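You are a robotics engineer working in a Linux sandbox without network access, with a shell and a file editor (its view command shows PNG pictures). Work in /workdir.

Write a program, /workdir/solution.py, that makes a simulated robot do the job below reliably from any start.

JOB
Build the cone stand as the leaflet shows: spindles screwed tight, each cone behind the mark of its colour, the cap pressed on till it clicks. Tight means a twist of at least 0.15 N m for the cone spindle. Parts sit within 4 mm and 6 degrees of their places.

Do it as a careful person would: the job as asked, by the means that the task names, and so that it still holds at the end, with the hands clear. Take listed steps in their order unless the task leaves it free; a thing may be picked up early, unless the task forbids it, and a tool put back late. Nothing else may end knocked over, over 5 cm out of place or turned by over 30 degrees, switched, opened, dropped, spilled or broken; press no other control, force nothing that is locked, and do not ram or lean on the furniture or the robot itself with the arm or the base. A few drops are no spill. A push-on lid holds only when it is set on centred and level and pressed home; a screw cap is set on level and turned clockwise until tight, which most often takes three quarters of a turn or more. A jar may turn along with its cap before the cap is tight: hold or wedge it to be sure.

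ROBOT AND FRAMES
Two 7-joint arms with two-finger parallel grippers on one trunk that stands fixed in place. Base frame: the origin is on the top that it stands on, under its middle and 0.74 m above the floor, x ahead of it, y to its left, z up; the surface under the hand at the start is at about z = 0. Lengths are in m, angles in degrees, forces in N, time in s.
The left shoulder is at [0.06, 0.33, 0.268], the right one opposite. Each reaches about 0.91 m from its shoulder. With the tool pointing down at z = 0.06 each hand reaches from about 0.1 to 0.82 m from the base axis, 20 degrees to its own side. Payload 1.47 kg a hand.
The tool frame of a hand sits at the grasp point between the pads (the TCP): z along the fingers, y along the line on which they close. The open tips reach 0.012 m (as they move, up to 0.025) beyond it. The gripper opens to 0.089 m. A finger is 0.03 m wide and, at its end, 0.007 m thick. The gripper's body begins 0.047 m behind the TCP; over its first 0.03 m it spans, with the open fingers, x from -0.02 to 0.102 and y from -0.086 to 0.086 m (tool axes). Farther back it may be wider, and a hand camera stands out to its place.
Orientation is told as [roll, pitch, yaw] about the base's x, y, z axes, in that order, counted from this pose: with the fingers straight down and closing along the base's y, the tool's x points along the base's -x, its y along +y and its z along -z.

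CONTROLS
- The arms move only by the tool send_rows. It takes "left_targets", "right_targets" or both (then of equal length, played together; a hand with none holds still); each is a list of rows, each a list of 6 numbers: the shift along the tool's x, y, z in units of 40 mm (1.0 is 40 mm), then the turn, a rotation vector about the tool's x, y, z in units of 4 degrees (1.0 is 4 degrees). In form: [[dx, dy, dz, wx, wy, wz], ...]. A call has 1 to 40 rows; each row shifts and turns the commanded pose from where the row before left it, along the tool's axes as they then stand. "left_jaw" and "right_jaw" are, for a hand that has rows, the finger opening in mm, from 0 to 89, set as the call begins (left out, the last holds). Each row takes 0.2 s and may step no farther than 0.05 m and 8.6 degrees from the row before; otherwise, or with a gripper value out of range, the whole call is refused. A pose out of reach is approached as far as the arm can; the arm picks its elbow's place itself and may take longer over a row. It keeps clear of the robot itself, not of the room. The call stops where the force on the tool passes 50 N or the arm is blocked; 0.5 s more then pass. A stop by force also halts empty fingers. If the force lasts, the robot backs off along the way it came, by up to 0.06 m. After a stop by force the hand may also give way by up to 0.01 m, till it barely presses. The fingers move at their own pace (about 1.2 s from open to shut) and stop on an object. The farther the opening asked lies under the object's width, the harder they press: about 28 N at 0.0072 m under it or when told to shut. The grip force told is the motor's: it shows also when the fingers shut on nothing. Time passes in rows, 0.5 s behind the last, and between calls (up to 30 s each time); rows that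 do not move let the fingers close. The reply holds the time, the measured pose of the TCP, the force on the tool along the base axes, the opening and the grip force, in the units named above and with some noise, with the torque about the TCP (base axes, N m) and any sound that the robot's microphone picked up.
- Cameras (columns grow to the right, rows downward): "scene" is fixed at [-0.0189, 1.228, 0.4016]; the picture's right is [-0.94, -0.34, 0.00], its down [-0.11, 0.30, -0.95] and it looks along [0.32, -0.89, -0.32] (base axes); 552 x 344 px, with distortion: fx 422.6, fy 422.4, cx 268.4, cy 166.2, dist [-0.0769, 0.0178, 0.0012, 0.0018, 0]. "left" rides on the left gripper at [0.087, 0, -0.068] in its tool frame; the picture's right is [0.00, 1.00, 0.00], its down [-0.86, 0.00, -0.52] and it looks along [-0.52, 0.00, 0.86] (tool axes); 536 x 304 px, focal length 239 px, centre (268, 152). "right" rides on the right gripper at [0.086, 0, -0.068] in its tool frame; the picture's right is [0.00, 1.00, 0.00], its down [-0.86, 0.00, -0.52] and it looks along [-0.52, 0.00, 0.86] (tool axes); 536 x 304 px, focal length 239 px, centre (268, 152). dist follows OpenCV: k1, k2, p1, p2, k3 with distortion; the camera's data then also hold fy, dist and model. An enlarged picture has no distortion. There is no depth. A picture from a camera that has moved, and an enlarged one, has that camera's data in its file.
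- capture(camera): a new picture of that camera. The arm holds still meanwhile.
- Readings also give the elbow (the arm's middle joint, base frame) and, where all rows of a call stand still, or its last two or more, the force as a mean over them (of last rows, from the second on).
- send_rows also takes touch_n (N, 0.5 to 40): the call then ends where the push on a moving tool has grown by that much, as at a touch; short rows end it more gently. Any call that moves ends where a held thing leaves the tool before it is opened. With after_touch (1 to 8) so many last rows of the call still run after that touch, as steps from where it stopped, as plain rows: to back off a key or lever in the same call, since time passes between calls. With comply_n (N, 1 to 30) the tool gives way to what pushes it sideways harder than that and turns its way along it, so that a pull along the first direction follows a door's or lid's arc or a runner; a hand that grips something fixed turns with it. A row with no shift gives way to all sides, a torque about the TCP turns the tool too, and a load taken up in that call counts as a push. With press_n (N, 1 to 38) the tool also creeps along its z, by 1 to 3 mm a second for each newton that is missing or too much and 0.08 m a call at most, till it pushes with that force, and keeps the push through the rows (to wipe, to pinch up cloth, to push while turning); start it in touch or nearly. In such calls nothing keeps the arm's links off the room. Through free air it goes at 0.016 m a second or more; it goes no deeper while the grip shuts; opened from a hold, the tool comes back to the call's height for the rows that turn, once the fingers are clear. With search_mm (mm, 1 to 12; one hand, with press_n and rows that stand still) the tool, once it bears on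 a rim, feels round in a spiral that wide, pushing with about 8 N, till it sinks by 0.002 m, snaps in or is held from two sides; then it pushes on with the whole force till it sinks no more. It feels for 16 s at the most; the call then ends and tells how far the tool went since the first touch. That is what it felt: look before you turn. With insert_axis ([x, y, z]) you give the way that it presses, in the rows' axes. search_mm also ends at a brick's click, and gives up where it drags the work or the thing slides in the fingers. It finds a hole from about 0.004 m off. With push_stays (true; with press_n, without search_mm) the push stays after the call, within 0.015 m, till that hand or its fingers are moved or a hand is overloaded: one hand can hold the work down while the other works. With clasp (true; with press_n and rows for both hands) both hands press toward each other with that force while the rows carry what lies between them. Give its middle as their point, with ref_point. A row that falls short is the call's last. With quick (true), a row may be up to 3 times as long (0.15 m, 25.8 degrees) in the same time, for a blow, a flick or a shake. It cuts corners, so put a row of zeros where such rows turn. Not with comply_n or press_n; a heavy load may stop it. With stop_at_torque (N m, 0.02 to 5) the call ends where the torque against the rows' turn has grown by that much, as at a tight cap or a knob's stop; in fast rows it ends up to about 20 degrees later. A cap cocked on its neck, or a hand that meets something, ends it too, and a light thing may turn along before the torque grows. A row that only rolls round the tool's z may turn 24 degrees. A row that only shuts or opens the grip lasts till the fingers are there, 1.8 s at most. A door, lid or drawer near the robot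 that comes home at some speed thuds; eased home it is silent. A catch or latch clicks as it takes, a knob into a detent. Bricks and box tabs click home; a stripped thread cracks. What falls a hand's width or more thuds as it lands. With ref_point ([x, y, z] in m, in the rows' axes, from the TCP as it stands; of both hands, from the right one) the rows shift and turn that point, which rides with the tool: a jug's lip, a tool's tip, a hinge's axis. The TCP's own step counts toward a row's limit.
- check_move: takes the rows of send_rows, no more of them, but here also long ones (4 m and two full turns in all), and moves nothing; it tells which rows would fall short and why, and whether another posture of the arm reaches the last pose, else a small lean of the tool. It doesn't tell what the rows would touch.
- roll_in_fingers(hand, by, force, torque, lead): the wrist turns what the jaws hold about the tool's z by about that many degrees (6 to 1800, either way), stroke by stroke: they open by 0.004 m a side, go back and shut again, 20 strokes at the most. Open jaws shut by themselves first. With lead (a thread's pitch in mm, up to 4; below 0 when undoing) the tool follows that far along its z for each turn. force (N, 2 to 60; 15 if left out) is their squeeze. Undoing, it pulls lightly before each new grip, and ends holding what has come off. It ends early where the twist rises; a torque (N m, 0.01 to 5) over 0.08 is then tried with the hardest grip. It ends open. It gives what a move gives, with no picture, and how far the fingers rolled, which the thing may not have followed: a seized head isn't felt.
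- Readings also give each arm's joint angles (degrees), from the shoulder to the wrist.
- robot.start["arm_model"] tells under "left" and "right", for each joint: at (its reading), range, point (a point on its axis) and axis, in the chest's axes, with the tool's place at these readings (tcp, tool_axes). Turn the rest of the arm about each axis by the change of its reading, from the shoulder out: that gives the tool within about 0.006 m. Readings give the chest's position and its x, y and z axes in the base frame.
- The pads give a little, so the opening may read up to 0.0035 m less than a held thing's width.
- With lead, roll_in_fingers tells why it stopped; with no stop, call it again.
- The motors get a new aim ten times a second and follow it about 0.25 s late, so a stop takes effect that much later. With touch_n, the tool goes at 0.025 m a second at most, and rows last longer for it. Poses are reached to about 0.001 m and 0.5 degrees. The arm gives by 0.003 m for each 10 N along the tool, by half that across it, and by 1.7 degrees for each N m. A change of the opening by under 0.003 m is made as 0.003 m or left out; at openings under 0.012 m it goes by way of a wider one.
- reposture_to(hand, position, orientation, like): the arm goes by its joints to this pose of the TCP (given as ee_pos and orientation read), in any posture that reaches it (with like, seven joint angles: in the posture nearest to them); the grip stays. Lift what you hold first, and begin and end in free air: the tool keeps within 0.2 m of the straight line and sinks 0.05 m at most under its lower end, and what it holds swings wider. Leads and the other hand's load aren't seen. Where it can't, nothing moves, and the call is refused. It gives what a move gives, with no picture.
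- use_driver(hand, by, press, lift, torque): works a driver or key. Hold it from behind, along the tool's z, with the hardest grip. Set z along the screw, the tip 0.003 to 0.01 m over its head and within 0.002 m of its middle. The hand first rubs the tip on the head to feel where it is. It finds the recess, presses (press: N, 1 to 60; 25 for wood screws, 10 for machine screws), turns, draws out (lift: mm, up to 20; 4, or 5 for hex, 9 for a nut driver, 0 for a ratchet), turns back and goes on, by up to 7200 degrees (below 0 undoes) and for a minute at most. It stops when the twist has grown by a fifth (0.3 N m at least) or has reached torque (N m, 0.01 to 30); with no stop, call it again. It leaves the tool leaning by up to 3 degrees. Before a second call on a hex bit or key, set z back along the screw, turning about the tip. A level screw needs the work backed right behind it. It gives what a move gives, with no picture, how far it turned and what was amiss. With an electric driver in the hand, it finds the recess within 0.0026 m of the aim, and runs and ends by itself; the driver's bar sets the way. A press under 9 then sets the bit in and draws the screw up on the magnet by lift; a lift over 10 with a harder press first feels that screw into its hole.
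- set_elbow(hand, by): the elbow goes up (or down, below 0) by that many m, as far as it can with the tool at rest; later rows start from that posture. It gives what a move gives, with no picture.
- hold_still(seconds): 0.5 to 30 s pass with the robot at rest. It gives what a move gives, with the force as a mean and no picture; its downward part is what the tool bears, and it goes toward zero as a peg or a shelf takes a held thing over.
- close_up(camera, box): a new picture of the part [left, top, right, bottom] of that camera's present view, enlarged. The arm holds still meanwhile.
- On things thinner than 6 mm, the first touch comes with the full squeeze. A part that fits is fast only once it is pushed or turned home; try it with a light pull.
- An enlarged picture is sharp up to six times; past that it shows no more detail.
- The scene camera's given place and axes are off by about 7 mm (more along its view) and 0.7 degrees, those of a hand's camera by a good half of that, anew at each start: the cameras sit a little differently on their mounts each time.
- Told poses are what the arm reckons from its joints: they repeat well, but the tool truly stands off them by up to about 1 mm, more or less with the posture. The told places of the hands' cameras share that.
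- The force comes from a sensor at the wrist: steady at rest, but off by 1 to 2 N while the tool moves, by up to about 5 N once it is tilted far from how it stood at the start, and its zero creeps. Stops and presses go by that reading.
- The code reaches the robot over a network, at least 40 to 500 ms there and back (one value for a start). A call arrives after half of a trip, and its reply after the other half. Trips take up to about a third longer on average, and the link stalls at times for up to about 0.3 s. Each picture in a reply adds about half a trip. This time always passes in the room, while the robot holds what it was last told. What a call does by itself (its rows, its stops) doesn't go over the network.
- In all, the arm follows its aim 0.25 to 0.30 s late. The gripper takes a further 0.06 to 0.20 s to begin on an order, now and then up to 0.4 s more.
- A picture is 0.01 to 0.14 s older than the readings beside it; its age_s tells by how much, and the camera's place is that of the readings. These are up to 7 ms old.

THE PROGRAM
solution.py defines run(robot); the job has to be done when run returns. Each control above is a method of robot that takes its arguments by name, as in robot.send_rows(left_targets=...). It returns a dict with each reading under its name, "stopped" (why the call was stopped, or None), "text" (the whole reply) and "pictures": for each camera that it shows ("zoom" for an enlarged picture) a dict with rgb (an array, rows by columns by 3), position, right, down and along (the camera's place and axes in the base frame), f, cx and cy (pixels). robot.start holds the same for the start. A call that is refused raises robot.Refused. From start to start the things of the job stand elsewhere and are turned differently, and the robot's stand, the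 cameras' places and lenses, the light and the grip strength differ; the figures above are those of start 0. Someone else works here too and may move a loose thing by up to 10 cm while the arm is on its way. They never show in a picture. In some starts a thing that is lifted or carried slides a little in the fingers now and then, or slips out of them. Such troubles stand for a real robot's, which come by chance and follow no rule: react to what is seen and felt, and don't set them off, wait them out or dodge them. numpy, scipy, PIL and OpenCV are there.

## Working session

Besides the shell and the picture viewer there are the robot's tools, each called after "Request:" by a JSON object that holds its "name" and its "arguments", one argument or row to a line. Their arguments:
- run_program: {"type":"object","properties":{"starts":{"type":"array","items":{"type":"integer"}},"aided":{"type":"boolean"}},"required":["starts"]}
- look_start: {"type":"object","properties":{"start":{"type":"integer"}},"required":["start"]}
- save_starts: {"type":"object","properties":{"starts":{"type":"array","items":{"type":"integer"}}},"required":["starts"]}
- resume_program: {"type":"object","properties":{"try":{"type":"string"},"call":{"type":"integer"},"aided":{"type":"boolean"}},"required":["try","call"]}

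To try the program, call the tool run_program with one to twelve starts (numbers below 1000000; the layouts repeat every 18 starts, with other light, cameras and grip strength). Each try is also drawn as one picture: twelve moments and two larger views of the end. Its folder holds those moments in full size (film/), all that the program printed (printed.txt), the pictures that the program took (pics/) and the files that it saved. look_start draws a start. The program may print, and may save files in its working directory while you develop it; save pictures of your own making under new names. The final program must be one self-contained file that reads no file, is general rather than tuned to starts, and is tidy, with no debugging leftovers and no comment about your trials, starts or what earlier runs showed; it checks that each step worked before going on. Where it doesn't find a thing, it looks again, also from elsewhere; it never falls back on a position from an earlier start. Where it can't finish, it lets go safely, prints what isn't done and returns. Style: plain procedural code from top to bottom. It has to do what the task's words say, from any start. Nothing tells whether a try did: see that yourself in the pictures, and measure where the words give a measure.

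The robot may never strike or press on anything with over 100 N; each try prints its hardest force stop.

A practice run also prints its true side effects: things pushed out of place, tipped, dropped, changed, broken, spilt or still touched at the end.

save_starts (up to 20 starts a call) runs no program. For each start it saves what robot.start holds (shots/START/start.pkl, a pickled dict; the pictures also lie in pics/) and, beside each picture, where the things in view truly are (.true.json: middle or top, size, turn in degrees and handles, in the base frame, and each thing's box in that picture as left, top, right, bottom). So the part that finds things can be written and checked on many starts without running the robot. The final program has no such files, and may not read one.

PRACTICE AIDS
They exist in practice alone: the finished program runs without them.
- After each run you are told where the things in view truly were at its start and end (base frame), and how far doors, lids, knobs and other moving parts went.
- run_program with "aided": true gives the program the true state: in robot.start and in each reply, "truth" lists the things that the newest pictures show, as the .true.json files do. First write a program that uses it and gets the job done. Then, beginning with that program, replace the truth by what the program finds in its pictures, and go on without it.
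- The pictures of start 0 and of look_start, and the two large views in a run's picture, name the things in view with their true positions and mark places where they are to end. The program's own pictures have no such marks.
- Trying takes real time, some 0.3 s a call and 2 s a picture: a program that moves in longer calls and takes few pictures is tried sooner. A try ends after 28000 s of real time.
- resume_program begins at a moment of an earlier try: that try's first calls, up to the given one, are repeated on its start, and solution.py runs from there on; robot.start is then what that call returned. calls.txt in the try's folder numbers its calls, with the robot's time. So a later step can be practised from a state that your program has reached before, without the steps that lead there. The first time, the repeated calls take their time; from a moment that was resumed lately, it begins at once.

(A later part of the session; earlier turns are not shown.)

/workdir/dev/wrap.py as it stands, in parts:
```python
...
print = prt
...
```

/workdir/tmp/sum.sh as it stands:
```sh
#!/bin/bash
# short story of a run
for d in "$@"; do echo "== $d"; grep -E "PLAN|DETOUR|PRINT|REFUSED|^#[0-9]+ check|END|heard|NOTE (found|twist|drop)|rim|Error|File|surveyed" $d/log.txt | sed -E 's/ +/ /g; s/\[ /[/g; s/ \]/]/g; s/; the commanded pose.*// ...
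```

```bash
cd /workdir && for s in 3014 3021 3007 3012; do W=170 tmp/sum.sh runs/032_start$s | grep -v "found cand\|found middle" | head -40; done
```

```text
== runs/032_start3014
CHECKPOINT 51 surveyed real 359
NOTE drop dish at [330.7 83.1 101.8]
#68 t142 send_r r {targets: 2, jaw: 35.2} p[304.3 58.1 140.] heard: thud
PRINT Trouble: the dish slipped out of the fingers.
NOTE found dish [327.6 81.9 0.] lean 0
PRINT Trouble: the dish is not where it was.
NOTE found dish [383.5 83.2 0.] lean 0
PLAN pick spindle right tilt -20 cost 0.7 at [206.4 -414.8 0.] lean 0 [-29. -33. 0. 155. -0. 77. -2.]
PLAN pick spindle right tilt -105 cost 0.8 at [295.8 -386.1 13.3] lean 94 [-12. -33. -2. 165. 3. 58. 15.]
DETOUR to [121.4 108.7 13.3] lean 94 cost 5.6 [80. 11. -0. 134. -19. 35. -84.]
PLAN pick spindle right tilt -55 cost 2.7 at [122.1 113.3 13.3] lean 94 [9. 40. 53. 108. 3. 66. -120.]
NOTE drop yellow cone at [292.5 -86.3 233.4]
#300 t547 send_r r {targets: 2, jaw: 62.5} p[247. -72.2 308.1] heard: thud
PRINT Trouble: the yellow cone slipped out of the fingers.
NOTE found yellow cone [329.6 -83.1 43.] lean 96
PLAN pick yellow cone right tilt -90 cost 2.3 at [329.6 -83.1 43.] lean 96 [18. 7. 8. 126. 4. 52. -141.]
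DETOUR to [83.8 108.7 46.3] lean 99 cost 5.6 [64. 14. 5. 126. 10. 44. -119.]
PLAN pick yellow cone right tilt -65 cost 2.6 at [89.3 108.7 46.3] lean 99 [10. 35. 53. 109. 2. 66. -120.]
NOTE drop yellow cone at [171.6 109.3 73.7]
PRINT Trouble: the yellow cone slipped out of the fingers.
NOTE found yellow cone [78.4 59.2 42.9] lean 96
PLAN pick yellow cone right tilt -65 cost 3.2 at [78.4 59.2 42.9] lean 96 [12. 32. 49. 109. 1. 69. -129.]
PRINT Trouble: something has been moved.
NOTE drop lower pole at [384.7 -275.8 117.7]
PRINT Trouble: the lower pole slipped out of the fingers.
NOTE found lower pole [384.7 -275.7 10.8] lean 0
NOTE drop lower pole at [327.9 -208. 163.1]
#533 t970 send_r r {targets: 2, jaw: 28.0} p[284.3 -184.4 232.] heard: thud
PRINT Trouble: the lower pole slipped out of the fingers.
NOTE found lower pole [323.9 -203.3 0.] lean 0
PRINT Trouble: the lower pole has slid between the fingers, or its place has shifted.
NOTE drop upper pole at [349.3 -243.9 220.1]
#611 t1098 send_r r {targets: 2, jaw: 28.0} p[335.7 -224.5 282.7] heard: thud
PRINT Trouble: the upper pole slipped out of the fingers.
NOTE found upper pole [366.5 -180.7 11.6] lean 79
PLAN pick upper pole right tilt -90 cost 3.6 at [366.5 -180.7 11.6] lean 79 [28. -17. -0. 151. 6. 56. 27.]
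DETOUR to [326.1 -78.6 12.9] lean 92 cost 5.5 [59. 0. -27. 146. 4. 34. -111.]
PLAN pick upper pole right tilt -65 cost 2.5 at [324.9 -77.8 12.9] lean 92 [-47. 22. 62. 126. 4. 59. -126.]
NOTE drop upper pole at [245.1 -171.7 276.1]
== runs/032_start3021
CHECKPOINT 44 surveyed real 281
   hops 5  rim [0.9 0.8] sunk 5.9 [0. 0.1 -0.1]
   hops 2  rim [0. -0.9] sunk 6.1 [-0.1 0.6 -0.4]
PLAN pick spindle left tilt 0 cost 0.5 at [328.7 203.8 0.] lean 0 [24. -31. 1. 155. 0. 56. 20.]
PRINT Trouble: the spindle slipped out of the fingers.
NOTE found spindle [324.1 204.8 0.] lean 0
PLAN pick spindle left tilt 0 cost 1.4 at [324.1 204.8 0.] lean 0 [25. -32. 0. 156. 0. 56. -80.]
NOTE drop spindle at [224.7 535.1 96.5]
PRINT Trouble: the spindle slipped out of the fingers.
PLAN pick spindle left tilt -105 cost 2.1 at [274.8 273.5 13.3] lean 94 [14. -40. -2. 170. 8. 59. 38.]
DETOUR to [284.9 690.6 13.3] lean 94 cost 5.3 [-57. 8. -3. 138. -19. 34. -84.]
PLAN pick spindle left tilt -55 cost 2.8 at [283.6 688.4 13.3] lean 94 [-135. 39. 56. 111. 1. 66. -122.]
NOTE drop lower pole at [251.2 441.8 173.2]
PRINT Trouble: the lower pole slipped out of the fingers.
NOTE found lower pole [278.8 447.2 27.4] lean 97
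PLAN pick lower pole left tilt 65 cost 2.2 at [278.8 447.2 27.4] lean 97 [-29. 19. -2. 114. 0. 80. 10.]
DETOUR to [248.6 721. 0.] lean 0 cost 5.0 [-141. 58. 64. 107. 6. 78. -119.]
NOTE drop lower pole at [341.3 509.7 134.4]
#369 t659 send_r l {targets: 2, jaw: 28.0} p[363.7 563.4 148.1] heard: thud
PRINT Trouble: the lower pole slipped out of the fingers.
NOTE found lower pole [323.9 435.7 8.] lean 90
PLAN pick lower pole left tilt 65 cost 1.1 at [323.9 435.7 8.] lean 90 [-37. 16. -2. 116. 9. 72. 15.]
NOTE drop lower pole at [363.9 498.9 206.5]
#419 t757 send_r l {targets: 2, jaw: 28.0} p[383. 529.7 268.9] heard: thud
PRINT Trouble: the lower pole slipped out of the fingers.
NOTE found lower pole [304.2 440.6 6.5] lean 90
PLAN pick lower pole left tilt 65 cost 2.3 at [304.2 440.6 6.5] lean 90 [-25. 9. -1. 125. 1. 70. 6.]
DETOUR to [248.6 721. 0.] lean 0 cost 5.0 [-141. 61. 63. 105. 3. 77. -119.]
NOTE drop lower pole at [319.1 603.9 163.6]
PRINT Trouble: the lower pole slipped out of the fingers.
NOTE found lower pole [334.5 561.9 5.9] lean 90
PLAN shove lower pole cost 8.5 [314.1 392.1 28.4] [319.4 435.8 28.4] lean 0 [-14. -33. 1. 167. 1. 46. 69.]
NOTE found lower pole [339.1 599.7 6.] lean 90
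PLAN shove lower pole cost 8.3 [320.7 429.7 28.4] [325.5 473.5 28.4] lean 0 [-21. -28. -0. 164. -0. 44. 63.]
NOTE found lower pole [343.6 637.9 8.] lean 90
PLAN pick lower pole left tilt -65 cost 3.9 at [343.6 637.9 8.] lean 90 [107. 34. -123. 167. 14. 23. 54.]
NOTE drop upper pole at [241.8 446.2 288.7]
#644 t1234 send_r l {targets: 2, jaw: 28.0} p[225.1 450.4 347.6] heard: thud
PRINT Trouble: the upper pole slipped out of the fingers.
== runs/032_start3007
CHECKPOINT 45 surveyed real 280
   hops 2  rim [0.2 1.1] sunk 6.3 [-0.3 -0.4 -0.3]
NOTE drop dish at [146.2 780.2 60.5]
PRINT Trouble: the dish slipped out of the fingers.
NOTE found dish [149.3 768.3 0.] lean 0
PLAN pick spindle left tilt -10 cost 0.4 at [268.6 244.9 0.] lean 0 [25. -35. -1. 156. -2. 68. -7.]
PLAN pick spindle left tilt -65 cost 6.0 at [340.2 305.7 13.3] lean 94 [153. 36. -106. 152. 11. 54. 110.]
#204 reposture_to {'like': [34, -10, -49, 135, 7, 117, 76]} REFUSED the robot refused: it found no way there; nothing moved
   hops 6  rim [0.8 -0.2] sunk 4.3 [-0.3 0.2 0.]
NOTE drop yellow cone at [363. 430. 163.6]
PRINT Trouble: the yellow cone slipped out of the fingers.
NOTE found yellow cone [348.8 379.9 42.5] lean 96
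PLAN pick yellow cone left tilt 90 cost 4.4 at [348.8 379.9 42.5] lean 96 [10. -36. 0. 165. -8. 51. -93.]
DETOUR to [273. 659.7 46.3] lean 99 cost 6.0 [-68. 8. 0. 131. 9. 47. 45.]
PLAN pick yellow cone left tilt -65 cost 3.0 at [273. 660.6 46.3] lean 99 [-116. 37. 42. 97. -1. 79. -135.]
NOTE drop upper pole at [276.5 432.3 274.1]
#403 t656 send_r l {targets: 2, jaw: 28.0} p[232.2 447.9 343.3] heard: thud
PRINT Trouble: the upper pole slipped out of the fingers.
NOTE found upper pole [327.3 420.4 12.9] lean 92
PLAN pick upper pole left tilt 90 cost 3.6 at [327.3 420.4 12.9] lean 92 [-6. -29. -0. 164. -3. 44. -87.]
PRINT Trouble: the fingers did not close on the upper pole.
NOTE found upper pole [327.7 420.6 12.9] lean 92
PLAN pick upper pole left tilt -90 cost 4.7 at [327.7 420.6 12.9] lean 92 [-6. -29. -1. 164. -3. 44. 93.]
DETOUR to [404.7 534. 12.9] lean 92 cost 6.1 [-26. -2. 2. 150. -3. 31. 58.]
PLAN pick upper pole left tilt -65 cost 2.8 at [405.3 534.8 12.9] lean 92 [122. 36. -113. 161. 11. 32. 76.]
#524 reposture_to {'like': [63, 2, -76, 112, -15, 127, 12]} REFUSED the robot refused: it found no way there; nothing moved
PRINT Trouble: the bar is not where it was.
NOTE found bar [409.6 17.9 0.] lean 0
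PLAN pick cap left tilt -45 cost 1.6 at [109.4 260.9 0.] lean 0 [58. -4. -3. 151. -0. 78. -0.]
   hops 7  rim [-0.1 2.1] sunk 5.4 [-0.7 0.2 -1.5]
#662 t1071 send_r l {targets: 1} p[225.8 472. 327.5] heard: snap
END real 1871 calls 681 views 171
== runs/032_start3012
CHECKPOINT 46 surveyed real 294
NOTE drop dish at [205. 551.8 94.5]
PRINT Trouble: the dish slipped out of the fingers.
NOTE found dish [170.4 567.1 18.6] lean 1
PLAN pick spindle left tilt -10 cost 1.1 at [322. 243.5 0.] lean 0 [27. -42. 1. 163. -11. 56. -102.]
PLAN pick spindle left tilt -55 cost 3.8 at [245.1 291.1 13.3] lean 94 [149. 49. -92. 146. 23. 73. 120.]
NOTE drop lower pole at [224.7 449. 172.1]
PRINT Trouble: the lower pole slipped out of the fingers.
NOTE drop upper pole at [350.5 360.2 226.]
#317 t574 send_r l {targets: 2, jaw: 27.9} p[336.9 379.2 288.8] heard: thud
PRINT Trouble: the upper pole slipped out of the fingers.
NOTE found upper pole [376.2 441.3 11.7] lean 80
PLAN pick upper pole left tilt -90 cost 3.0 at [376.2 441.3 11.7] lean 80 [-25. -24. 1. 156. -7. 56. -34.]
DETOUR to [406.7 386.5 12.9] lean 92 cost 5.6 [-22. -3. -3. 150. 3. 33. -108.]
NOTE drop upper pole at [299. 458.6 164.3]
#365 t678 send_r l {targets: 2, jaw: 27.9} p[291.8 461.1 219.9] heard: thud
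PRINT Trouble: the upper pole slipped out of the fingers.
NOTE found upper pole [373.2 406.7 12.2] lean 82
PLAN pick upper pole left tilt -65 cost 3.4 at [373.2 406.7 12.2] lean 82 [-37. -29. 0. 166. 26. 44. -90.]
PRINT Trouble: the fingers did not close on the upper pole.
NOTE found upper pole [373. 406.2 11.9] lean 82
PLAN pick upper pole left tilt -90 cost 3.1 at [373. 406.2 11.9] lean 82 [-25. -24. 2. 156. -5. 55. -56.]
DETOUR to [329.6 599.9 12.9] lean 92 cost 5.7 [-36. 4. 5. 142. -4. 35. 112.]
NOTE drop upper pole at [306.2 454.1 62.8]
PRINT Trouble: the upper pole slipped out of the fingers.
NOTE found upper pole [374. 378.6 12.7] lean 83
PLAN pick upper pole left tilt -65 cost 3.7 at [374. 378.6 12.7] lean 83 [-34. -27. 0. 164. 27. 46. -93.]
PRINT Trouble: the fingers did not close on the upper pole.
NOTE found upper pole [373.9 378.3 12.7] lean 83
PLAN pick upper pole left tilt -90 cost 3.8 at [373.9 378.3 12.7] lean 83 [-23. -22. 2. 156. -3. 55. -60.]
DETOUR to [335.2 654.6 12.9] lean 92 cost 5.9 [-67. 9. 3. 135. 2. 36. -105.]
PLAN pick upper pole left tilt -65 cost 2.3 at [336.7 653.4 12.9] lean 92 [-128. 24. 53. 121. 7. 57. -120.]
PRINT Trouble: the upper pole jams above its place.
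PLAN pick cap left tilt -37 cost 1.6 at [189. 264.7 0.] lean 0 [58. -11. -4. 153. -13. 73. -12.]
NOTE drop cap at [354. 377.8 260.9]
#669 t1251 send_r l {targets: 2, jaw: 36.4} p[362.4 391.8 288.9] heard: thud
PRINT Trouble: the cap slipped out of the fingers.
NOTE found cap [372.8 384.8 14.2] lean 98
PLAN shove cap cost 4.5 [336.5 380.1 31.1] [400. 388.3 31.1] lean 20 [-7. -4. -2. 141. -1. 63. -2.]
```

```bash
cd /workdir && python3 - <<'E'
import glob,re,collections
res=collections.defaultdict(list)
for f in sorted(glob.glob('runs/03[02]_start*/log.txt')):
    L=open(f).read().splitlines()
    for i,l in enumerate(L):
        if l.strip().startswith('seated'):
            kind=' '.join(l.split('[')[0].split()[1:])
            if kind in('cap','spindle'): continue
            j=i-1
            while not (L[j].startswith('#') and 'touch_n' in L[j]): j-=1
            k=j-1
            while k>0 and not ('hold_s' in L[k]): k-=1
            F=lambda s: [float(x) for x in re.search(r'F\[([^\]]*)\]',s).group(1).split(',')]
            if k>0: res[kind].append(('STOP' in L[j], round(F(L[j])[2]-F(L[k])[2],1), f.split('/')[1], L[j].split()[0]))
for k,v in res.items():
    print(k,len(v),'stopped',sum(a[0] for a in v),'not stopped:',[(a[1],a[2][-4:],a[3]) for a in v if not a[0]][:30])
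E
for s in 3007 3012; do grep -B5 "did not close" runs/032_start$s/log.txt | sed -E 's/ +/ /g; s/\[ /[/g; s/ \]/]/g' | cut -c1-170; done
```

```text
dish 45 stopped 42 not stopped: [(3.8, '2032', '#101'), (3.1, '3006', '#84'), (3.1, '3019', '#306')]
yellow cone 25 stopped 25 not stopped: []
red cone 24 stopped 21 not stopped: [(3.3, '2031', '#461'), (6.7, '3007', '#358'), (3.1, '3012', '#274')]
lower pole 24 stopped 7 not stopped: [(3.4, '2024', '#453'), (3.6, '2028', '#485'), (3.6, '2029', '#616'), (-0.3, '2030', '#447'), (2.6, '2031', '#487'), (3.5, '2032', '#450'), (3.4, '2042', '#411'), (1.7, '2051', '#407'), (0.2, '3006', '#543'), (3.7, '3008', '#302'), (4.1, '3010', '#244'), (1.0, '3011', '#364'), (2.7, '3014', '#593'), (0.6, '3015', '#434'), (0.2, '3016', '#530'), (3.1, '3019', '#585'), (0.3, '3023', '#352')]
upper pole 28 stopped 17 not stopped: [(0.6, '2021', '#472'), (0.1, '2026', '#496'), (2.9, '2028', '#513'), (3.4, '2030', '#473'), (1.4, '2031', '#515'), (1.6, '2032', '#477'), (3.8, '2042', '#439'), (0.3, '2047', '#655'), (-0.1, '3011', '#515'), (0.0, '3011', '#680'), (1.6, '3015', '#460')]
bar 21 stopped 8 not stopped: [(2.7, '2021', '#501'), (3.1, '2028', '#542'), (3.3, '2029', '#675'), (3.0, '2030', '#502'), (3.4, '2031', '#544'), (3.1, '2032', '#507'), (3.3, '3006', '#598'), (2.2, '3007', '#617'), (2.5, '3008', '#506'), (3.1, '3012', '#649'), (3.4, '3015', '#489'), (3.3, '3016', '#631'), (3.0, '3019', '#703')]
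#446 t731 send_r l {targets: 15, touch_n: 5} p[333.4 370.6 28.8] F[0.1, 0.4, -0.3] M[-0.08, 0.03, 0.01] g32.3 q[-9 -10 1 168 -5 22 -86] 
NOTE inspect 113 upper pole sup 0.7 share 0.62 [327.2 423.1 12.9]
#448 t732 send_r l {targets: 2, touch_n: 5} p[333.9 372.6 29.1] F[0.1, 0.6, -0.3] M[-0.11, 0.02, 0.01] g32.3 q[-9 -10 1 168 -5 22 -87] 
#449 t734 send_r l {targets: 1, jaw: 0.0} p[333.9 372.6 29.1] F[0.2, 0.4, -0.3] M[-0.08, 0.02, 0.02] g24.0 q[-9 -10 1 168 -5 22 -87] 
#450 t735 send_r l {targets: 1, jaw: 32.0} p[333.9 372.6 29.] F[0.0, 0.5, -0.4] M[-0.1, 0.01, 0.02] g32.3 q[-9 -10 1 168 -5 22 -87] 
PRINT Trouble: the fingers did not close on the upper pole.
 match o74 v107 upper pole sup 0.91 n 128 share 0.64 d [-0.2 0.1 -0.] [0. 0. -0.] at [373.6 406.7 12.2]
#407 t771 send_r l {targets: 15, touch_n: 5} p[330.5 437.7 31.9] F[-1.6, -0.5, -0.7] M[0.06, -0.25, 0.07] g31.9 q[-21 -8 -5 166 46 22 -103] 
 match o75 v108 upper pole sup 0.80 n 107 share 0.43 d [0. 0.3 0.] [0. -0. -0.1] at [373.5 406.8 12.2]
#409 t773 send_r l {targets: 1, jaw: 0.0} p[330.3 437.8 31.9] F[-1.1, -0.4, -0.4] M[0.05, -0.19, 0.07] g24.1 q[-21 -8 -5 166 46 22 -103] 
#410 t775 send_r l {targets: 1, jaw: 32.0} p[330.4 437.8 31.9] F[-1.3, -0.4, -0.7] M[0.03, -0.19, 0.06] g32.5 q[-21 -8 -5 166 46 22 -103] 
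PRINT Trouble: the fingers did not close on the upper pole.
--
 match o85 v135 upper pole sup 0.83 n 121 share 0.61 d [-0.8 0.7 -0.] [-0. 0. -0.1] at [374. 379.2 12.7]
#498 t959 send_r l {targets: 15, touch_n: 5} p[333.7 415.2 31.3] F[-0.8, -0.3, -0.4] M[0.03, -0.13, 0.07] g31.6 q[-24 -8 1 166 47 26 -106] 
 match o86 v136 upper pole sup 0.85 n 108 share 0.44 d [0.2 -0.5 0.] [0. 0. 0.1] at [374.3 378.9 12.7]
#500 t962 send_r l {targets: 1, jaw: 0.0} p[333.9 415.4 31.5] F[-0.6, -0.2, -0.4] M[0.03, -0.13, 0.07] g24.1 q[-24 -8 1 166 47 26 -105] 
#501 t963 send_r l {targets: 1, jaw: 32.0} p[333.8 415.4 31.4] F[-0.9, -0.1, -0.4] M[0.01, -0.14, 0.07] g32.5 q[-24 -8 1 166 47 26 -106] 
PRINT Trouble: the fingers did not close on the upper pole.
```

```bash
cd /workdir && cat src/30_move.py; sed -n 1,110p src/10_shapes.py
```

```text
# ---------------------------------------------------------------- moving

def rows_along(poses):
    steps = [inv(a) @ b for a, b in zip(poses, poses[1:])]
    return [np.r_[step[:3, 3] / 0.04, rotation_vector(step) / 4].tolist() for step in steps]


def send(hand, goals, jaw=None, **options):
    """Takes the hand through the poses, one row each, and returns the last reply."""
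    if jaw is not None:
        options[hand + "_jaw"] = float(np.clip(jaw * 1000, 0, 89))
    for first in range(0, len(goals), 40):
        part = goals[first:first + 40]
        reply = act("send_rows", **{hand + "_targets": rows_along([state.aims[hand]] + part)}, **options)
        is_free_of_load = norm(force(hand)) < 2
        state.aims[hand] = part[-1]
        if reply["stopped"] or (is_free_of_load and apart(tcp(hand), part[-1]) > 0.003):
            state.aims[hand] = tcp(hand)
            break
    check_load(hand)
    return reply


def move(hand, goal, step=0.04, **options):
    """Goes in a straight line."""
    return send(hand, line_of(state.aims[hand], goal, step)[1:], **options)


def move_freely(hand, goal, **options):
    """Goes in a straight line on which nothing should be met."""
    reply = move(hand, goal, **options)
    if reply["stopped"] or apart(tcp(hand), goal) > 0.008:
        raise Failed("the %s hand did not get where it should (%s)" % (hand, reply["stopped"] or "out of reach"))


def creep(hand, goal, step):
    """Goes slowly in a straight line, and stops at a touch. Tells whether the hand got there."""
    is_stopped = move(hand, goal, step, touch_n=5)["stopped"]
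    return apart(tcp(hand), goal) < (0.0015 if is_stopped else 0.003)


def can_move(hand, *goals):
    poses = [tcp(hand)]
    for goal in goals:
        poses += line_of(poses[-1], goal, 0.03)[1:]
    return "every row is in reach" in act("check_move", **{hand + "_targets": rows_along(poses)[:40]})["text"]


def set_jaw(hand, opening):
    if abs(gap(hand) - opening) > 0.003:
        send(hand, [state.aims[hand]], jaw=opening)


def steady_force(hand):
    act("hold_still", seconds=0.5)
    return force(hand)


def check_load(hand):
    """Keeps a held thing's pose with the hand, and notices if it has left the fingers."""
    load = state.loads[hand]
    if load:
        load.thing.pose = tcp(hand) @ inv(load.grasp)
        if gap(hand) < min(0.006, load.width - 0.004) or "left the tool" in (state.reading["stopped"] or ""):
            state.loads[hand], state.retreats[hand] = None, raised(tcp(hand), 0.08)
            load.thing.lost = True
            raise Failed("the %s slipped out of the fingers" % load.thing.kind)


def standing_things():
    held = [load.thing for load in state.loads.values() if load]
    return [thing for thing in state.things if not thing.lost and not any(thing is h for h in held)]


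def path_clearance(hand, angles, poses):
    """The least room round the hand, its load and the arm on a way."""
    body = hand_balls(gap(hand))
    load = state.loads[hand]
    if load:
        body = np.vstack([body, body_balls(load.thing, inv(load.grasp), 0.003)])
    body = moved_balls(poses, body)
    links = arm_balls(hand, angles)
    room = solids(standing_things() + [TABLE])
    return min(clearance(np.vstack([body, links]), room), clearance(body, solids(fixtures())) + 0.015,
               ball_clearance(np.vstack([body[::7], links]), robot_balls(other(hand))[::3]) + 0.005)


def stages(hand, start, end, height, swerve):
    """Joint angles that part a way into short ones, with the tool kept up at this height.

    In its middle the way bends to one side by `swerve`. None if that is out of reach or leaves the kit's area.
    """
    stops = np.linspace(start, end, int(np.abs(end - start)[:6].max() / 50) + (3 if swerve else 2))
    poses = forward(hand, stops)[1]
    aside = turn(z=heading((poses[-1] - poses[0])[:, 3]))[:3, 1] * swerve
    for k in range(1, len(stops) - 1):
        pose = shift(*aside) @ raised(poses[k], max(0, height - poses[k][2, 3]))
        angles = posture(hand, pose, stops[k])
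        if swerve and (angles is None or np.abs(angles - stops[k]).max() > 45 or beyond_kit(pose[:3, 3]) > 0.05):
            return None
        if angles is not None:
            stops[k] = angles
    return stops


def crossing(hand, goal, angles, lowest):
    """The lowest roomy way to cross over to above the goal. None if all are blocked.

    A load is carried round what stands in the way rather than over it, if that can be.
    """
    start, now, ways = tcp(hand), joints(hand), []
    least = min(0.012, path_clearance(hand, now, start) - 0.002)
    for height in np.arange(lowest, 0.56, 0.025):
        first, last = (raised(pose, max(0, height - pose[2, 3])) for pose in (start, goal))
        begin, end = posture(hand, first, now), posture(hand, last, angles)
        if end is None or np.abs(end - angles)[[2, 4]].max() > 90:
            continue
        if begin is None or height <= start[2, 3]:
            first, begin = start, now
        for swerve in (0, 0.05, -0.05, 0.1, -0.1, 0.15, -0.15) if state.loads[hand] else [0]:
            stops = stages(hand, begin, end, height, swerve)
            if stops is None:
                continue
            way = np.vstack([np.linspace(a, b, int(np.abs(b - a).max() / 3) + 2) for a, b in zip(stops, stops[1:])])
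            room = path_clearance(hand, way, forward(hand, way)[1])
            found = SimpleNamespace(height=height, first=first, stops=stops[1:], cost=height / 50 - room,
                                    poses=[*forward(hand, stops)[1][1:-1], last])
            if room > (0.022 if state.loads[hand] else 0.03):
                return found
            if room > least:
                ways.append(found)
    return min(ways, key=lambda way: way.cost, default=None)


def reposture(hand, pose, angles, splits=3):
    """Goes by the joints, in shorter stretches if the robot asks for that. Tells whether it found a way."""
    orientation = Rotation.from_matrix((pose @ DOWN)[:3, :3]).as_euler("xyz", degrees=True)
    try:
        reply = act("reposture_to", hand=hand, position=pose[:3, 3].tolist(),
                    orientation=orientation.tolist(), like=angles.tolist())
    except Failed:
        between = (joints(hand) + angles) / 2
        return (splits > 0 and reposture(hand, forward(hand, between)[1][0], between, splits - 1)
                and reposture(hand, pose, angles, splits - 1))
    state.aims[hand] = tcp(hand) if reply["stopped"] else pose
    check_load(hand)
    if reply["stopped"]:
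        raise Failed("the %s arm was stopped on its way (%s)" % (hand, reply["stopped"]))
    return True


def back_out(hand):
    """Backs off along the fingers if the robot's own body keeps the hand from going straight up."""
    if tcp(hand)[2, 3] < 0.15 and not can_move(hand, raised(tcp(hand), 0.15)):
        move(hand, tcp(hand) @ shift(z=-0.07), 0.01, touch_n=10)


def travel(hand, goal, angles=None):
    """Takes the hand to a pose in free air, over whatever stands between."""
    angles = posture(hand, goal) if angles is None else angles
    if angles is None:
        raise Failed("a pose is out of the %s hand's reach" % hand)
    if np.abs(angles - joints(hand)).max() < 25 and apart(tcp(hand), goal) < 0.1:
        if path_clearance(hand, [joints(hand), angles], line_of(tcp(hand), goal)) > 0.008:
            return move_freely(hand, goal)
    back_out(hand)
    way = crossing(hand, goal, angles, min(tcp(hand)[2, 3], goal[2, 3]))
    while way:
        if apart(way.first, tcp(hand)) > 0.002:
            move_freely(hand, way.first)
        if all(reposture(hand, pose, stop) for pose, stop in zip(way.poses, way.stops)):
            return move_freely(hand, goal)
        way = crossing(hand, goal, angles, way.height + 0.04)
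    raise Failed("no clear way for the %s hand" % hand)


"""Builds the cone stand in the leaflet's order.

Every thing is a pose and a few convex pieces. The same pieces are laid over the hand cameras'
pictures to measure where the thing is, and are used to keep the hands clear of it.
Poses are 4 x 4 matrices in the base frame, in metres; angles are in degrees.
"""
import functools
import itertools
from types import SimpleNamespace

import cv2
import numpy as np
from numpy.linalg import inv, norm
from scipy import ndimage
from scipy.spatial import ConvexHull
from scipy.spatial.transform import Rotation

HANDS = ("left", "right")
state = SimpleNamespace()


class Failed(Exception):
    """A step cannot be done."""


def attempt(action, *arguments):
    """Does the action, and tells whether that worked."""
    try:
        action(*arguments)
    except Failed as trouble:
        print("Trouble: %s." % trouble)
        return False
    return True


# ---------------------------------------------------------------- poses

DOWN = np.diag([-1.0, 1.0, -1.0, 1.0])


def shift(x=0.0, y=0.0, z=0.0):
    pose = np.eye(4)
    pose[:3, 3] = x, y, z
    return pose


def turn(x=0.0, y=0.0, z=0.0):
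    pose = np.eye(4)
    pose[:3, :3] = Rotation.from_rotvec([x, y, z], degrees=True).as_matrix()
    return pose


def apply(pose, points):
    return np.asarray(points) @ pose[:3, :3].T + pose[:3, 3]


def rotation_vector(pose):
    return Rotation.from_matrix(pose[:3, :3]).as_rotvec(degrees=True)


def heading(vector):
    return np.degrees(np.arctan2(vector[1], vector[0]))


def wrapped(angle):
    return (angle + 180) % 360 - 180


def lean(pose):
    """How far the pose's z axis is from upright."""
    return np.degrees(np.arccos(np.clip(pose[2, 2], -1, 1)))


def apart(a, b):
    return norm(a[:3, 3] - b[:3, 3])


def is_like(a, b, distance, angle):
    return apart(a, b) < distance and norm(rotation_vector(inv(a) @ b)) < angle


def raised(pose, by):
    return shift(z=by) @ pose


def level(pose):
    """The frame at the pose's origin with the base's axes."""
    return shift(*pose[:3, 3])


# ---------------------------------------------------------------- shapes (in mm)

# A tone is the mix of red, green and blue in which a piece is brighter than what lies round it,
# and then the weight given to an edge of any other colour.
LIGHT, DARK = (0.34, 0.33, 0.33, 0.3), (-0.34, -0.33, -0.33, 0)
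WARM, BLUE = (1.0, 0.0, -1.0, 0), (-0.8, 0.0, 0.8, 0)
RED, YELLOW, GREEN = (1.0, -0.7, -0.3, 0), (0.5, 0.5, -1.0, 0), (-1.0, 0.7, 0.3, 0)
CREAM, PAINT, CHROME = (1.0, 0.3, -0.9, 0), (1.0, 0.3, -0.9, 0.3), (0, 0, 0, 0.4)


def block(length, width, bottom, top, x=0, y=0):
    return np.array([[x + a * length / 2, y + b * width / 2, z]
                     for a in (-1, 1) for b in (-1, 1) for z in {bottom, top}], float)


def lathe(*profile, x=0, y=0):
    angles = np.linspace(0, 2 * np.pi, 36, endpoint=False)
    return np.array([[x + r * np.cos(a), y + r * np.sin(a), z] for r, z in profile for a in angles])
```

```bash
cd /workdir && sed -n 110,212p src/10_shapes.py; for p in "030_start2026 496" "030_start2047 655" "030_start2030 447"; do set -- $p; grep -B12 -A4 "^#$2 " runs/$1/log.txt | sed -E 's/ +/ /g; s/\[ /[/g; s/ \]/]/g; s/ M\[.* g/ g/; s/ q\[[^]]*\]//' | cut -c1-130; echo; done
```

```text
def piece(points, tone=None, solid=True, opaque=True):
    """A convex piece. Its outline is looked for if it has a tone. If solid it blocks, if opaque it hides."""
    points = np.asarray(points, float) / 1000
    planes = np.unique(ConvexHull(points).equations.round(7), axis=0) if opaque else None
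    return SimpleNamespace(points=points, tone=tone, planes=planes, solid=solid, opaque=opaque)


def face(points, tone):
    return piece(points, tone, solid=False, opaque=False)


def cone_shape(tone):
    return [piece(lathe((45.7, 0), (45.7, 5), (30, 26)), GREEN),
            piece(lathe((26, 26), (26, 136), (23.7, 153), (13.8, 165)), tone),
            piece(lathe((13.4, 165), (13.4, 172)), GREEN)]


def on_leaflet(left, right, bottom, top, back=0):
    """A rectangle on the leaflet's leaning sheet."""
    return apply(shift(y=back - 96.5) @ turn(x=-27), [[x, 0, z] for x in (left, right) for z in (bottom, top)])


STUD_X, MARK_X, MARK_Y, SLAB_TOP, STUD_TOP, SOCKET_TOP = 85, 32, -55, 18, 42, 52
SHAPES = {
    "base": [piece(block(300, 136, 0, SLAB_TOP)),
             face(block(24, 16, SLAB_TOP, SLAB_TOP, -MARK_X, MARK_Y), WARM),
             face(block(24, 16, SLAB_TOP, SLAB_TOP, MARK_X, MARK_Y), WARM),
             piece(block(28, 28, SLAB_TOP, SOCKET_TOP), PAINT),
             face(block(28, 28, SOCKET_TOP, SOCKET_TOP), LIGHT),
             piece(lathe((4, SLAB_TOP), (4, STUD_TOP - 1), (3, STUD_TOP), x=-STUD_X), CHROME),
             piece(lathe((4, SLAB_TOP), (4, STUD_TOP - 1), (3, STUD_TOP), x=STUD_X), CHROME)],
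    "leaflet": [piece(np.vstack([on_leaflet(-210, 210, 0, 297), block(420, 193, 0, 0)])),
                face(on_leaflet(25, 175, 12, 82, -0.5), DARK)],
    "backdrop": [piece(block(3000, 200, 0, 1000, y=210))],
    "finished stand": [piece(block(24, 24, 0, 304)), piece(block(190, 24, 280, 296))]
                      + [piece(lathe(*profile, x=x)) for x in (-STUD_X, STUD_X)
                         for profile in (((58, 18), (58, 28), (26, 46)), ((26, 46), (26, 192)))],
    "rack": [piece(block(150, 60, 0, 12), WARM),
             piece(block(44, 44, 12, 33, -45)),
             piece(block(44, 44, 12, 33, 45))],
    "dish": [piece(lathe((52, 0), (54, 3))),
             piece(lathe((52, 0), (57.7, 9)), CREAM, solid=False),
             piece(lathe((12, 3), (12, 14))),
             face(lathe((4.5, 0)), DARK),
             face(lathe((4.5, 14)), DARK)],
    "spindle": [piece(lathe((12, 0), (12, 20)), BLUE),
                piece(lathe((11, 20), (7.6, 85.5), (2.8, 95)), BLUE)],
    "red cone": cone_shape(RED),
    "yellow cone": cone_shape(YELLOW),
    "lower pole": [piece(block(16, 16, 0, 150), PAINT),
                   face(block(15.2, 15.2, 0, 0), CHROME),
                   face(block(15.2, 15.2, 150, 150), CHROME)],
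    "upper pole": [piece(block(23.6, 23.6, 0, 32), CHROME),
                   piece(block(16, 16, 32, 140), PAINT),
                   face(block(15.2, 15.2, 140, 140), CHROME),
                   piece(block(9.4, 9.4, 140, 163.4), CHROME),
                   face(block(8.2, 8.2, 164, 164), CHROME)],
    "bar": [piece(block(24, 24, 0, 16), CREAM),
            face(block(10.6, 10.6, 16, 16), DARK),
            piece(block(64, 11.6, 0.3, 15.7, -44), CREAM),
            piece(block(64, 11.6, 0.3, 15.7, 44), CREAM),
            piece(lathe((9.5, 0), (9.5, 16), x=-85), RED),
            piece(lathe((9.5, 0), (9.5, 16), x=85), RED)],
    "cap": [piece(lathe((12.25, 0), (12.25, 14.6), (11.4, 16.7), (9.2, 18)), DARK)],
}
# The attitudes in which each loose part can rest on the table.
RESTS = {"dish": [turn(), turn(y=180)], "spindle": [turn(), turn(y=93.8)],
         "red cone": [turn(), turn(y=98.6)], "yellow cone": [turn(), turn(y=98.6)],
         "lower pole": [turn(), turn(y=90)], "upper pole": [turn(), turn(y=92)],
         "bar": [turn(), turn(x=90), turn(x=-90), turn(x=180)], "cap": [turn(), turn(y=98), turn(y=180)]}


def new_thing(kind, pose):
    """A loose thing. Once it is built in it has a carrier and a side, and is done when it is also fast."""
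    return SimpleNamespace(kind=kind, pose=pose, pieces=SHAPES[kind], carrier=None, side=None, done=False,
                           lost=False, detours=0, twist=0)


def corners(thing):
    return np.vstack([p.points for p in thing.pieces])


def middle(thing):
    points = corners(thing)
    return apply(thing.pose, (points.min(0) + points.max(0)) / 2)


def top(thing):
    return apply(thing.pose, corners(thing))[:, 2].max()


def on_table(kind, attitude):
    """The pose in this attitude with the thing's middle over the origin and its lowest point on the table."""
    thing = new_thing(kind, attitude)
    return shift(*-middle(thing)[:2], -apply(attitude, corners(thing))[:, 2].min()) @ attitude


def placed_planes(planes, pose):
    normals = planes[:, :3] @ pose[:3, :3].T
    return np.c_[normals, planes[:, 3] - normals @ pose[:3, 3]]


#487 t912 send_r r {targets: 1} p[264. -159.4 348.3] F[-0.1, -0.3, -1.6] g16.0 
 match o68 v76 upper pole sup 0.84 n 116 share 0.54 d [-0.1 -0.2 -0.1] [0.1 0.5 -0.] at [265.4 -157.3 213.4]
 match o69 v76 upper pole sup 0.89 n 114 share 0.53 d [-0.7 -0.4 0.5] [-0. 0.7 -0.1] at [265.3 -157.3 212.9]
 match o70 v76 upper pole sup 0.95 n 106 share 0.50 d [-2.5 -0.5 2.] [-0.2 1.3 0.] at [265. -157.9 211.3]
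#489 t914 send_r r {targets: 2} p[292.8 -187.9 347.9] F[-0.4, -0.4, -1.7] g16.0 
 match o71 v77 lower pole sup 0.90 n 119 share 0.64 d [-0.3 -0. 0.] [-0.1 0.1 -0.7] at [265.2 -158. 18.]
#491 t916 send_r r {targets: 1} p[267.6 -157.5 350.1] F[-0.1, -0.3, -1.5] g16.0 
#492 t917 hold_s r {seconds: 0.5} p[267.4 -157.7 350.4] F[-0.2, -0.4, -1.4] g16.0 
#493 t919 send_r r {targets: 8, touch_n: 5} p[267.5 -157.4 309.8] F[-0.5, -0.7, -1.5] g16.0 
#494 t920 send_r r {targets: 3} p[267.4 -157.3 312.3] F[-0.7, -0.5, -1.9] g16.0 
#495 t924 send_r r {targets: 12, touch_n: 3} p[267.3 -157.7 298.8] F[-0.3, -0.7, -1.9] g16.0 
 rim [-0.4 -0.1] sunk 6.2 [-0.3 -0.7 -1.9]
#496 t928 send_r r {targets: 17, touch_n: 4} p[267.1 -157.8 275.2] F[-0.4, -0.3, -1.3] g16.0 
 seated upper pole [265. -158.3 138.2] lean 0.3
#497 t929 send_r r {targets: 1, jaw: 32.0} p[267.1 -157.8 275.2] F[-0.2, -0.3, -0.2] g32.3 
#498 t931 send_r r {targets: 6} p[268.3 -156.7 361.] F[0.0, -0.1, -0.3] g32.3 
 match o72 v78 upper pole sup 0.91 n 217 share 0.91 d [-0.3 0.4 -0.5] [0. 0. 0.1] at [265.7 -157.6 139.5]

 match o98 v130 upper pole sup 0.84 n 129 share 0.65 d [0. 0. 0.] [-0.1 0.1 0.] at [225.1 450.6 212.8]
 match o99 v130 upper pole sup 0.88 n 129 share 0.65 d [-0.2 -0.1 0.2] [-0.2 0.1 0.] at [225.2 450.5 212.7]
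 match o100 v130 upper pole sup 0.84 n 129 share 0.65 d [-0.3 -0.1 0.3] [-0.2 0.2 0.1] at [225.2 450.5 212.6]
 match o101 v130 upper pole sup 0.72 n 120 share 0.64 d [-3.4 0.1 -18.] [-0.1 -0.1 -0.] at [225.1 447.7 206.1]
#648 t1226 send_r l {targets: 2} p[264.6 456.9 355.4] F[-0.2, -0.2, -1.7] g16.0 
 match o102 v131 lower pole sup 0.82 n 115 share 0.61 d [0. 0.1 -0.] [-0.4 -0.1 -0.1] at [225.6 450. 18.]
#650 t1228 send_r l {targets: 1} p[226. 457.4 355.] F[0.1, -0.3, -2.0] g16.0 
#651 t1229 hold_s l {seconds: 0.5} p[226.4 457.4 355.1] F[-0.1, -0.3, -2.0] g16.0 
#652 t1232 send_r l {targets: 9, touch_n: 5} p[226. 457.2 315.8] F[0.0, -0.6, -2.1] g16.0 
#653 t1233 send_r l {targets: 3} p[226.1 457.2 317.9] F[0.0, -0.3, -1.8] g16.0 
#654 t1236 send_r l {targets: 12, touch_n: 3} p[226.1 457.4 304.3] F[-0.2, -0.3, -1.5] g16.0 
 rim [0.2 0.1] sunk 5.6 [-0.2 -0.3 -1.5]
#655 t1240 send_r l {targets: 17, touch_n: 4} p[226.1 457.5 279.8] F[-0.1, -0.5, -1.7] g16.0 
 seated upper pole [225.9 450.6 138.] lean 0.2
#656 t1242 send_r l {targets: 1, jaw: 32.0} p[226.1 457.4 279.8] F[0.1, -0.3, -0.4] g32.4 
#657 t1244 send_r l {targets: 6} p[225.4 461.1 365.4] F[-0.3, -0.5, -0.3] g32.4 
 match o103 v132 upper pole sup 0.87 n 211 share 0.91 d [-0.1 0.1 -0.5] [0. 0. 0.1] at [225.9 450.4 139.6]

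#437 t819 send_r l {targets: 1} p[384.1 275.3 231.1] F[1.0, 0.3, -0.6] g16.0 
#438 t821 repost l {like: [-23, -65, 0, 159, 0, 87, -22]} p[224.4 400.4 249.5] F[0.7, 0.7, -0.6] g16.0 
#439 t822 send_r l {targets: 1} p[224.4 400.4 249.2] F[0.5, 0.6, -0.6] g16.0 
 match o56 v78 lower pole sup 0.85 n 81 share 0.55 d [-0.1 0.2 0.] [-0.1 -0.1 0.] at [224.2 400.6 96.6]
 match o57 v78 lower pole sup 0.94 n 82 share 0.57 d [-1.9 0.2 1.9] [-0.1 0.3 0.1] at [223.4 400.5 94.7]
 match o58 v79 base sup 0.98 n 155 share 0.71 d [-0.4 0.1 0.] [0. 0. -0.] at [224.4 400.5 0.]
#442 t824 send_r l {targets: 1} p[226.4 401. 251.] F[0.6, 0.4, -0.8] g16.0 
#443 t825 hold_s l {seconds: 0.5} p[226.4 400.9 251.5] F[0.7, 0.4, -0.6] g16.0 
#444 t828 send_r l {targets: 9, touch_n: 5} p[226.7 401.1 212.3] F[0.3, 0.7, -1.2] g16.0 
#445 t829 send_r l {targets: 3} p[226.4 401.1 214.9] F[0.4, 0.3, -0.8] g16.0 
#446 t832 send_r l {targets: 13, touch_n: 3} p[226.4 401.2 200.8] F[0.4, 0.4, -0.7] g16.0 
 rim [-0.3 0.3] sunk 5.7 [0.4 0.4 -0.7]
#447 t837 send_r l {targets: 19, touch_n: 4} p[226.3 400.7 170.8] F[0.5, 0.5, -0.9] g16.0 
 seated lower pole [224. 400.3 16.3] lean 0.1
#448 t838 send_r l {targets: 1, jaw: 32.0} p[226.3 400.7 170.8] F[0.4, 0.4, 0.2] g32.4 
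#449 t840 send_r l {targets: 6} p[226.7 401. 256.5] F[0.3, 0.8, 0.0] g32.4 
 match o59 v80 lower pole sup 0.77 n 118 share 0.72 d [-0. 0.3 -1.9] [0.3 -0. 0.3] at [224.8 400.5 16.1]
```

```bash
cd /workdir && cat src/55_look.py; grep -n "def put(" -A12 src/*.py; grep -c "jams" runs/0{28,29,30}_start*/printed.txt | grep -v ":0"; cat runs/0{28,29,30}_start*/printed.txt | grep Trouble | sort | uniq -c | sort -rn
```

```text
# ---------------------------------------------------------------- looking round

HIGH = 0.40


def home(hand, azimuth, radius):
    """A high pose, in this direction from the shoulder, from which the camera looks down on the table."""
    return (shift(*state.arms[hand].shoulder[:2], HIGH) @ turn(z=azimuth) @ shift(x=radius)
            @ turn(z=180) @ DOWN @ turn(y=15))


def bearing(hand, point):
    return heading(point - state.arms[hand].shoulder)


def look_from(hand, pose):
    travel(hand, pose)
    return take(hand)


def overlooks(hand, point):
    """Free poses from which the point is seen from above, each from another side."""
    radius = norm((point - state.arms[hand].shoulder)[:2])
    poses = (home(hand, bearing(hand, point) + swing, np.clip(radius + beyond, 0.22, 0.45))
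             for swing, beyond in ((0, 0.03), (-30, 0.08), (30, 0.08), (0, -0.1), (-60, 0), (60, 0), (0, 0.2)))
    return (pose for pose in poses if is_free(hand, pose))


def find(kind, point, views):
    """Finds a thing of this kind in the views, to which more from round the point are added while it is in doubt."""
    found = detect(kind, views)
    for pose in overlooks(state.main, point):
        if found and (len(views) > 1 or found[0].evidence > 0.7):
            break
        if not any(is_like(view.tool, pose, 0.01, 3) for view in views):
            views.append(look_from(state.main, pose))
            found = detect(kind, views)
    if not found:
        raise Failed("no %s is to be seen" % kind)
    return found[0]


def rise(hand):
    """Goes straight up, above everything on the table or as far as the arm has room."""
    back_out(hand)
    way, angles = [], joints(hand)
    for pose in line_of(tcp(hand), raised(tcp(hand), max(0, HIGH - tcp(hand)[2, 3])), 0.04)[1:]:
        angles = posture(hand, pose, angles)
        if angles is None or awkwardness(angles) > awkwardness(joints(hand)) + 1.5:
            break
        if clearance(arm_balls(hand, angles), solids(standing_things())) < 0.015:
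            break
        way.append(pose)
    if way and apart(way[-1], tcp(hand)) > 0.01:
        move(hand, way[-1])


def put(thing, pose):
    """Gives the thing a new pose, and takes along what is built on it."""
    for rider in state.things:
        if rider.carrier is thing:
            put(rider, pose @ inv(thing.pose) @ rider.pose)
    thing.pose = pose


def notice_changes(view):
    """Follows the loose things that the view shows to have been moved. Tells whether there were any."""
    changed = False
    for thing in standing_things():
        if thing.kind in GRIPS and not thing.carrier:
            sighting = match_resting(new_thing(thing.kind, thing.pose), view, 0.006)
            if sighting.share > 0.5 and sighting.support < 0.35:
                thing.lost = True
                found = [t for t in detect(thing.kind, [view]) if 0.01 < norm(middle(t) - middle(thing)) < 0.13]
                thing.lost = False
                if found and found[0].evidence > 0.6:
                    thing.pose, changed = found[0].pose, True
    return changed


def viewpoint(hand, point, distance, swing, off_axis=18):
    """The upright tool pose that has the point before its camera, turned by `swing` from facing the arm."""
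    yaw = heading(point - state.arms[hand].shoulder) + 180 + swing
    ray = distance * np.array([-np.sin(np.radians(off_axis)), 0, np.cos(np.radians(off_axis))])
    return shift(*point) @ turn(z=yaw) @ DOWN @ shift(*-(state.mounts[hand][:3, 3] + ray))


def is_free(hand, pose):
    angles = posture(hand, pose)
    return (angles is not None and awkwardness(angles) < 3
            and path_clearance(hand, angles, line_of(pose, raised(pose, 0.15), 0.03)) > 0.025)


def calibrate(record, viewpoints):
    """Looks at the base from further sides, and finds its pose together with the camera's true mount."""
    hand, base = state.main, state.base
    for distance, swing, off_axis in viewpoints:
        pose = viewpoint(hand, middle(base), distance, swing, off_axis)
        if not is_free(hand, pose):
            continue
        travel(hand, pose)
        frame = shift(*middle(base))
        sighting = match(new_thing("base", base.pose), take(hand, features(base), 0.02), frame,
                         [0.01, 0.01, 0.01, 0.5, 0.5, 3], [0.014, 0.014, 0, 0, 0, 0])
        if sighting.support > 0.45:
            close = np.abs(sighting.misses) < 1.5
            sighting.points, sighting.planes = sighting.points[close], sighting.planes[close]
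            record.sightings.append(sighting)
            state.mounts[hand] = record.mount
            solve(base, record.pose, record.sightings, frame, resting_spread(base), 0.02,
                  [0.002, 0.002, 0.005, 0.3, 0.3, 0.3], 0.0003)


def park(hand):
    """Draws the hand in, turns it away from the work as far as the room allows, and stands the arm up."""
    away = 1 if hand == "left" else -1
    for azimuth in (70, 35, 0, -35):
        way = [home(hand, a, 0.2) for a in np.linspace(bearing(hand, tcp(hand)[:3, 3]), away * azimuth, 6)]
        if all(is_free(hand, pose) for pose in way):
            travel(hand, way[-1])
            return move(hand, raised(home(hand, away * azimuth, 0.22), 0.25))


def turn_further(hand):
    """If there is room, straightens a parked arm and turns the housing at its shoulder away from the work."""
    way = np.linspace(joints(hand), [-130, -6, 0, 30, 0, 141, 0], 30)
    poses = forward(hand, way)[1]
    if path_clearance(hand, way, poses) > 0.025:
        reposture(hand, poses[-1], way[-1])


def find_base():
    """Looks down with both hands, first from the directions in which they stand."""
    views, first = [], {hand: bearing(hand, tcp(hand)[:3, 3]) for hand in HANDS}
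    for hand in HANDS:
        rise(hand)
    for part, radius in ((1, 0.27), (0.5, 0.24), (0, 0.24), (1, 0.33)):
        views += [look_from(hand, home(hand, part * first[hand], radius)) for hand in HANDS]
        found = detect("base", views)
        if found and found[0].evidence > 0.6:
            return found[0]
    raise Failed("no base is to be seen")


def kit_area():
    """The stretch of table that the kit and its leaflet take up."""
    points = [apply(thing.pose, corners(thing)) for thing in standing_things() if thing.kind in ("base", "leaflet")]
    return ConvexHull(np.vstack(points + [middle(thing) for thing in standing_things() if thing.kind in GRIPS])[:, :2])


def beyond_kit(points):
    return (np.asarray(points)[..., :2] @ state.area.equations[:, :2].T + state.area.equations[:, 2]).max(-1)


def find_parts(behind, views):
    """Adds the kit's parts to the known things. One that is not found counts as lost till it is needed."""
    for side in (-0.26, 0.28):
        poses = overlooks(state.main, apply(state.base.pose, [side, 0.03, 0]))
        views += [look_from(state.main, pose) for pose in itertools.islice(poses, 1)]
    for kind in ("red cone", "yellow cone", "rack", "dish", "dish", "bar",
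                 "lower pole", "upper pole", "spindle", "spindle", "cap"):
        try:
            thing = find(kind, behind, views)
        except Failed:
            thing = new_thing(kind, shift(*behind))
            thing.lost = True
        state.things.append(thing)
    state.area = kit_area()


def survey():
    """Finds the kit, chooses the hand that builds, and measures how its camera sits."""
    state.things, state.bulges = [], []
    base = state.base = find_base()
    state.things.append(base)
    hand = state.main = min(HANDS, key=lambda h: norm(middle(base) - state.arms[h].shoulder))
    idle = other(hand)
    travel(idle, home(idle, bearing(idle, tcp(idle)[:3, 3]), 0.2))

    views, behind = [], apply(base.pose, [0, 0.14, 0])
    leaflet = find("leaflet", behind, views)
    backdrop = shift(*leaflet.pose[:2, 3]) @ turn(z=heading(base.pose[:, 0]))
    state.things += [leaflet, new_thing("backdrop", backdrop)]
    park(idle)
    if norm(middle(base) - state.arms[idle].shoulder) < 0.65:
        turn_further(idle)
    state.bulges = [SimpleNamespace(pose=shift(*arm_balls(idle, joints(idle))[0, :2]), pieces=BULGE)]

    record = SimpleNamespace(mount=state.mounts[hand], pose=base.pose, sightings=[])
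    calibrate(record, [(0.36, 0, 15), (0.34, 80, 25), (0.34, -80, 25)])
    find_parts(behind, views)
    calibrate(record, [(0.2, -50, 15), (0.2, 0, 25), (0.2, 50, 15)])
    if len(record.sightings) < 3:
        raise Failed("the base could not be measured")
    for thing in standing_things():
        if thing.kind not in ("base", "backdrop"):
            match_resting(thing, max(views, key=lambda view: outline(thing, view).share))
    state.red_side = red_side(base, views)


def red_side(base, views):
    """On which side of the base's middle its red mark lies: -1 or 1."""
    votes = 0
    for view, side in itertools.product(views, (-1, 1)):
        pixel = project(view, apply(base.pose, np.array([side * MARK_X, MARK_Y, SLAB_TOP]) / 1000))
        if inside(view, pixel):
            x, y = pixel.round().astype(int)
            votes += side * (int(colour_mask(view, "red")[y, x]) - int(colour_mask(view, "yellow")[y, x]))
    if not votes:
        raise Failed("the colours of the marks could not be told")
    return np.sign(votes)


src/55_look.py:58:def put(thing, pose):
src/55_look.py-59-    """Gives the thing a new pose, and takes along what is built on it."""
src/55_look.py-60-    for rider in state.things:
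src/55_look.py-61-        if rider.carrier is thing:
src/55_look.py-62-            put(rider, pose @ inv(thing.pose) @ rider.pose)
src/55_look.py-63-    thing.pose = pose
src/55_look.py-64-
src/55_look.py-65-
src/55_look.py-66-def notice_changes(view):
src/55_look.py-67-    """Follows the loose things that the view shows to have been moved. Tells whether there were any."""
src/55_look.py-68-    changed = False
src/55_look.py-69-    for thing in standing_things():
src/55_look.py-70-        if thing.kind in GRIPS and not thing.carrier:
runs/029_start1025/printed.txt:1
runs/029_start1052/printed.txt:1
     27 Trouble: the right hand did not get where it should (out of reach).
     24 Trouble: no click was heard.
     13 Trouble: there is no way to take the dish.
     10 Trouble: the dish slipped out of the fingers.
      8 Trouble: the cap has slid between the fingers, or its place has shifted.
      8 Trouble: no clear way for the right hand.
      7 Trouble: no clear way for the left hand.
      5 Trouble: the upper pole has slid between the fingers, or its place has shifted.
      5 Trouble: the dish is not where it was.
      4 Trouble: the lower pole has slid between the fingers, or its place has shifted.
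      3 Trouble: the upper pole slipped out of the fingers.
      3 Trouble: the spindle slipped out of the fingers.
      3 Trouble: something has been moved.
      2 Trouble: the yellow cone slipped out of the fingers.
      2 Trouble: the red cone is not where it was.
      2 Trouble: the lower pole slipped out of the fingers.
      2 Trouble: the fingers met something on the way to the bar.
      2 Trouble: the bar slipped out of the fingers.
      2 Trouble: the bar is not where it was.
      1 Trouble: the yellow cone has slid between the fingers, or its place has shifted.
      1 Trouble: the upper pole is not where it was.
      1 Trouble: the spindle has slid between the fingers, or its place has shifted.
      1 Trouble: the spindle has shifted.
      1 Trouble: the lower pole jams above its place.
      1 Trouble: the fingers met something on the way to the dish.
      1 Trouble: the dish jams above its place.
      1 Trouble: the arm cannot come at the bar that way.
```

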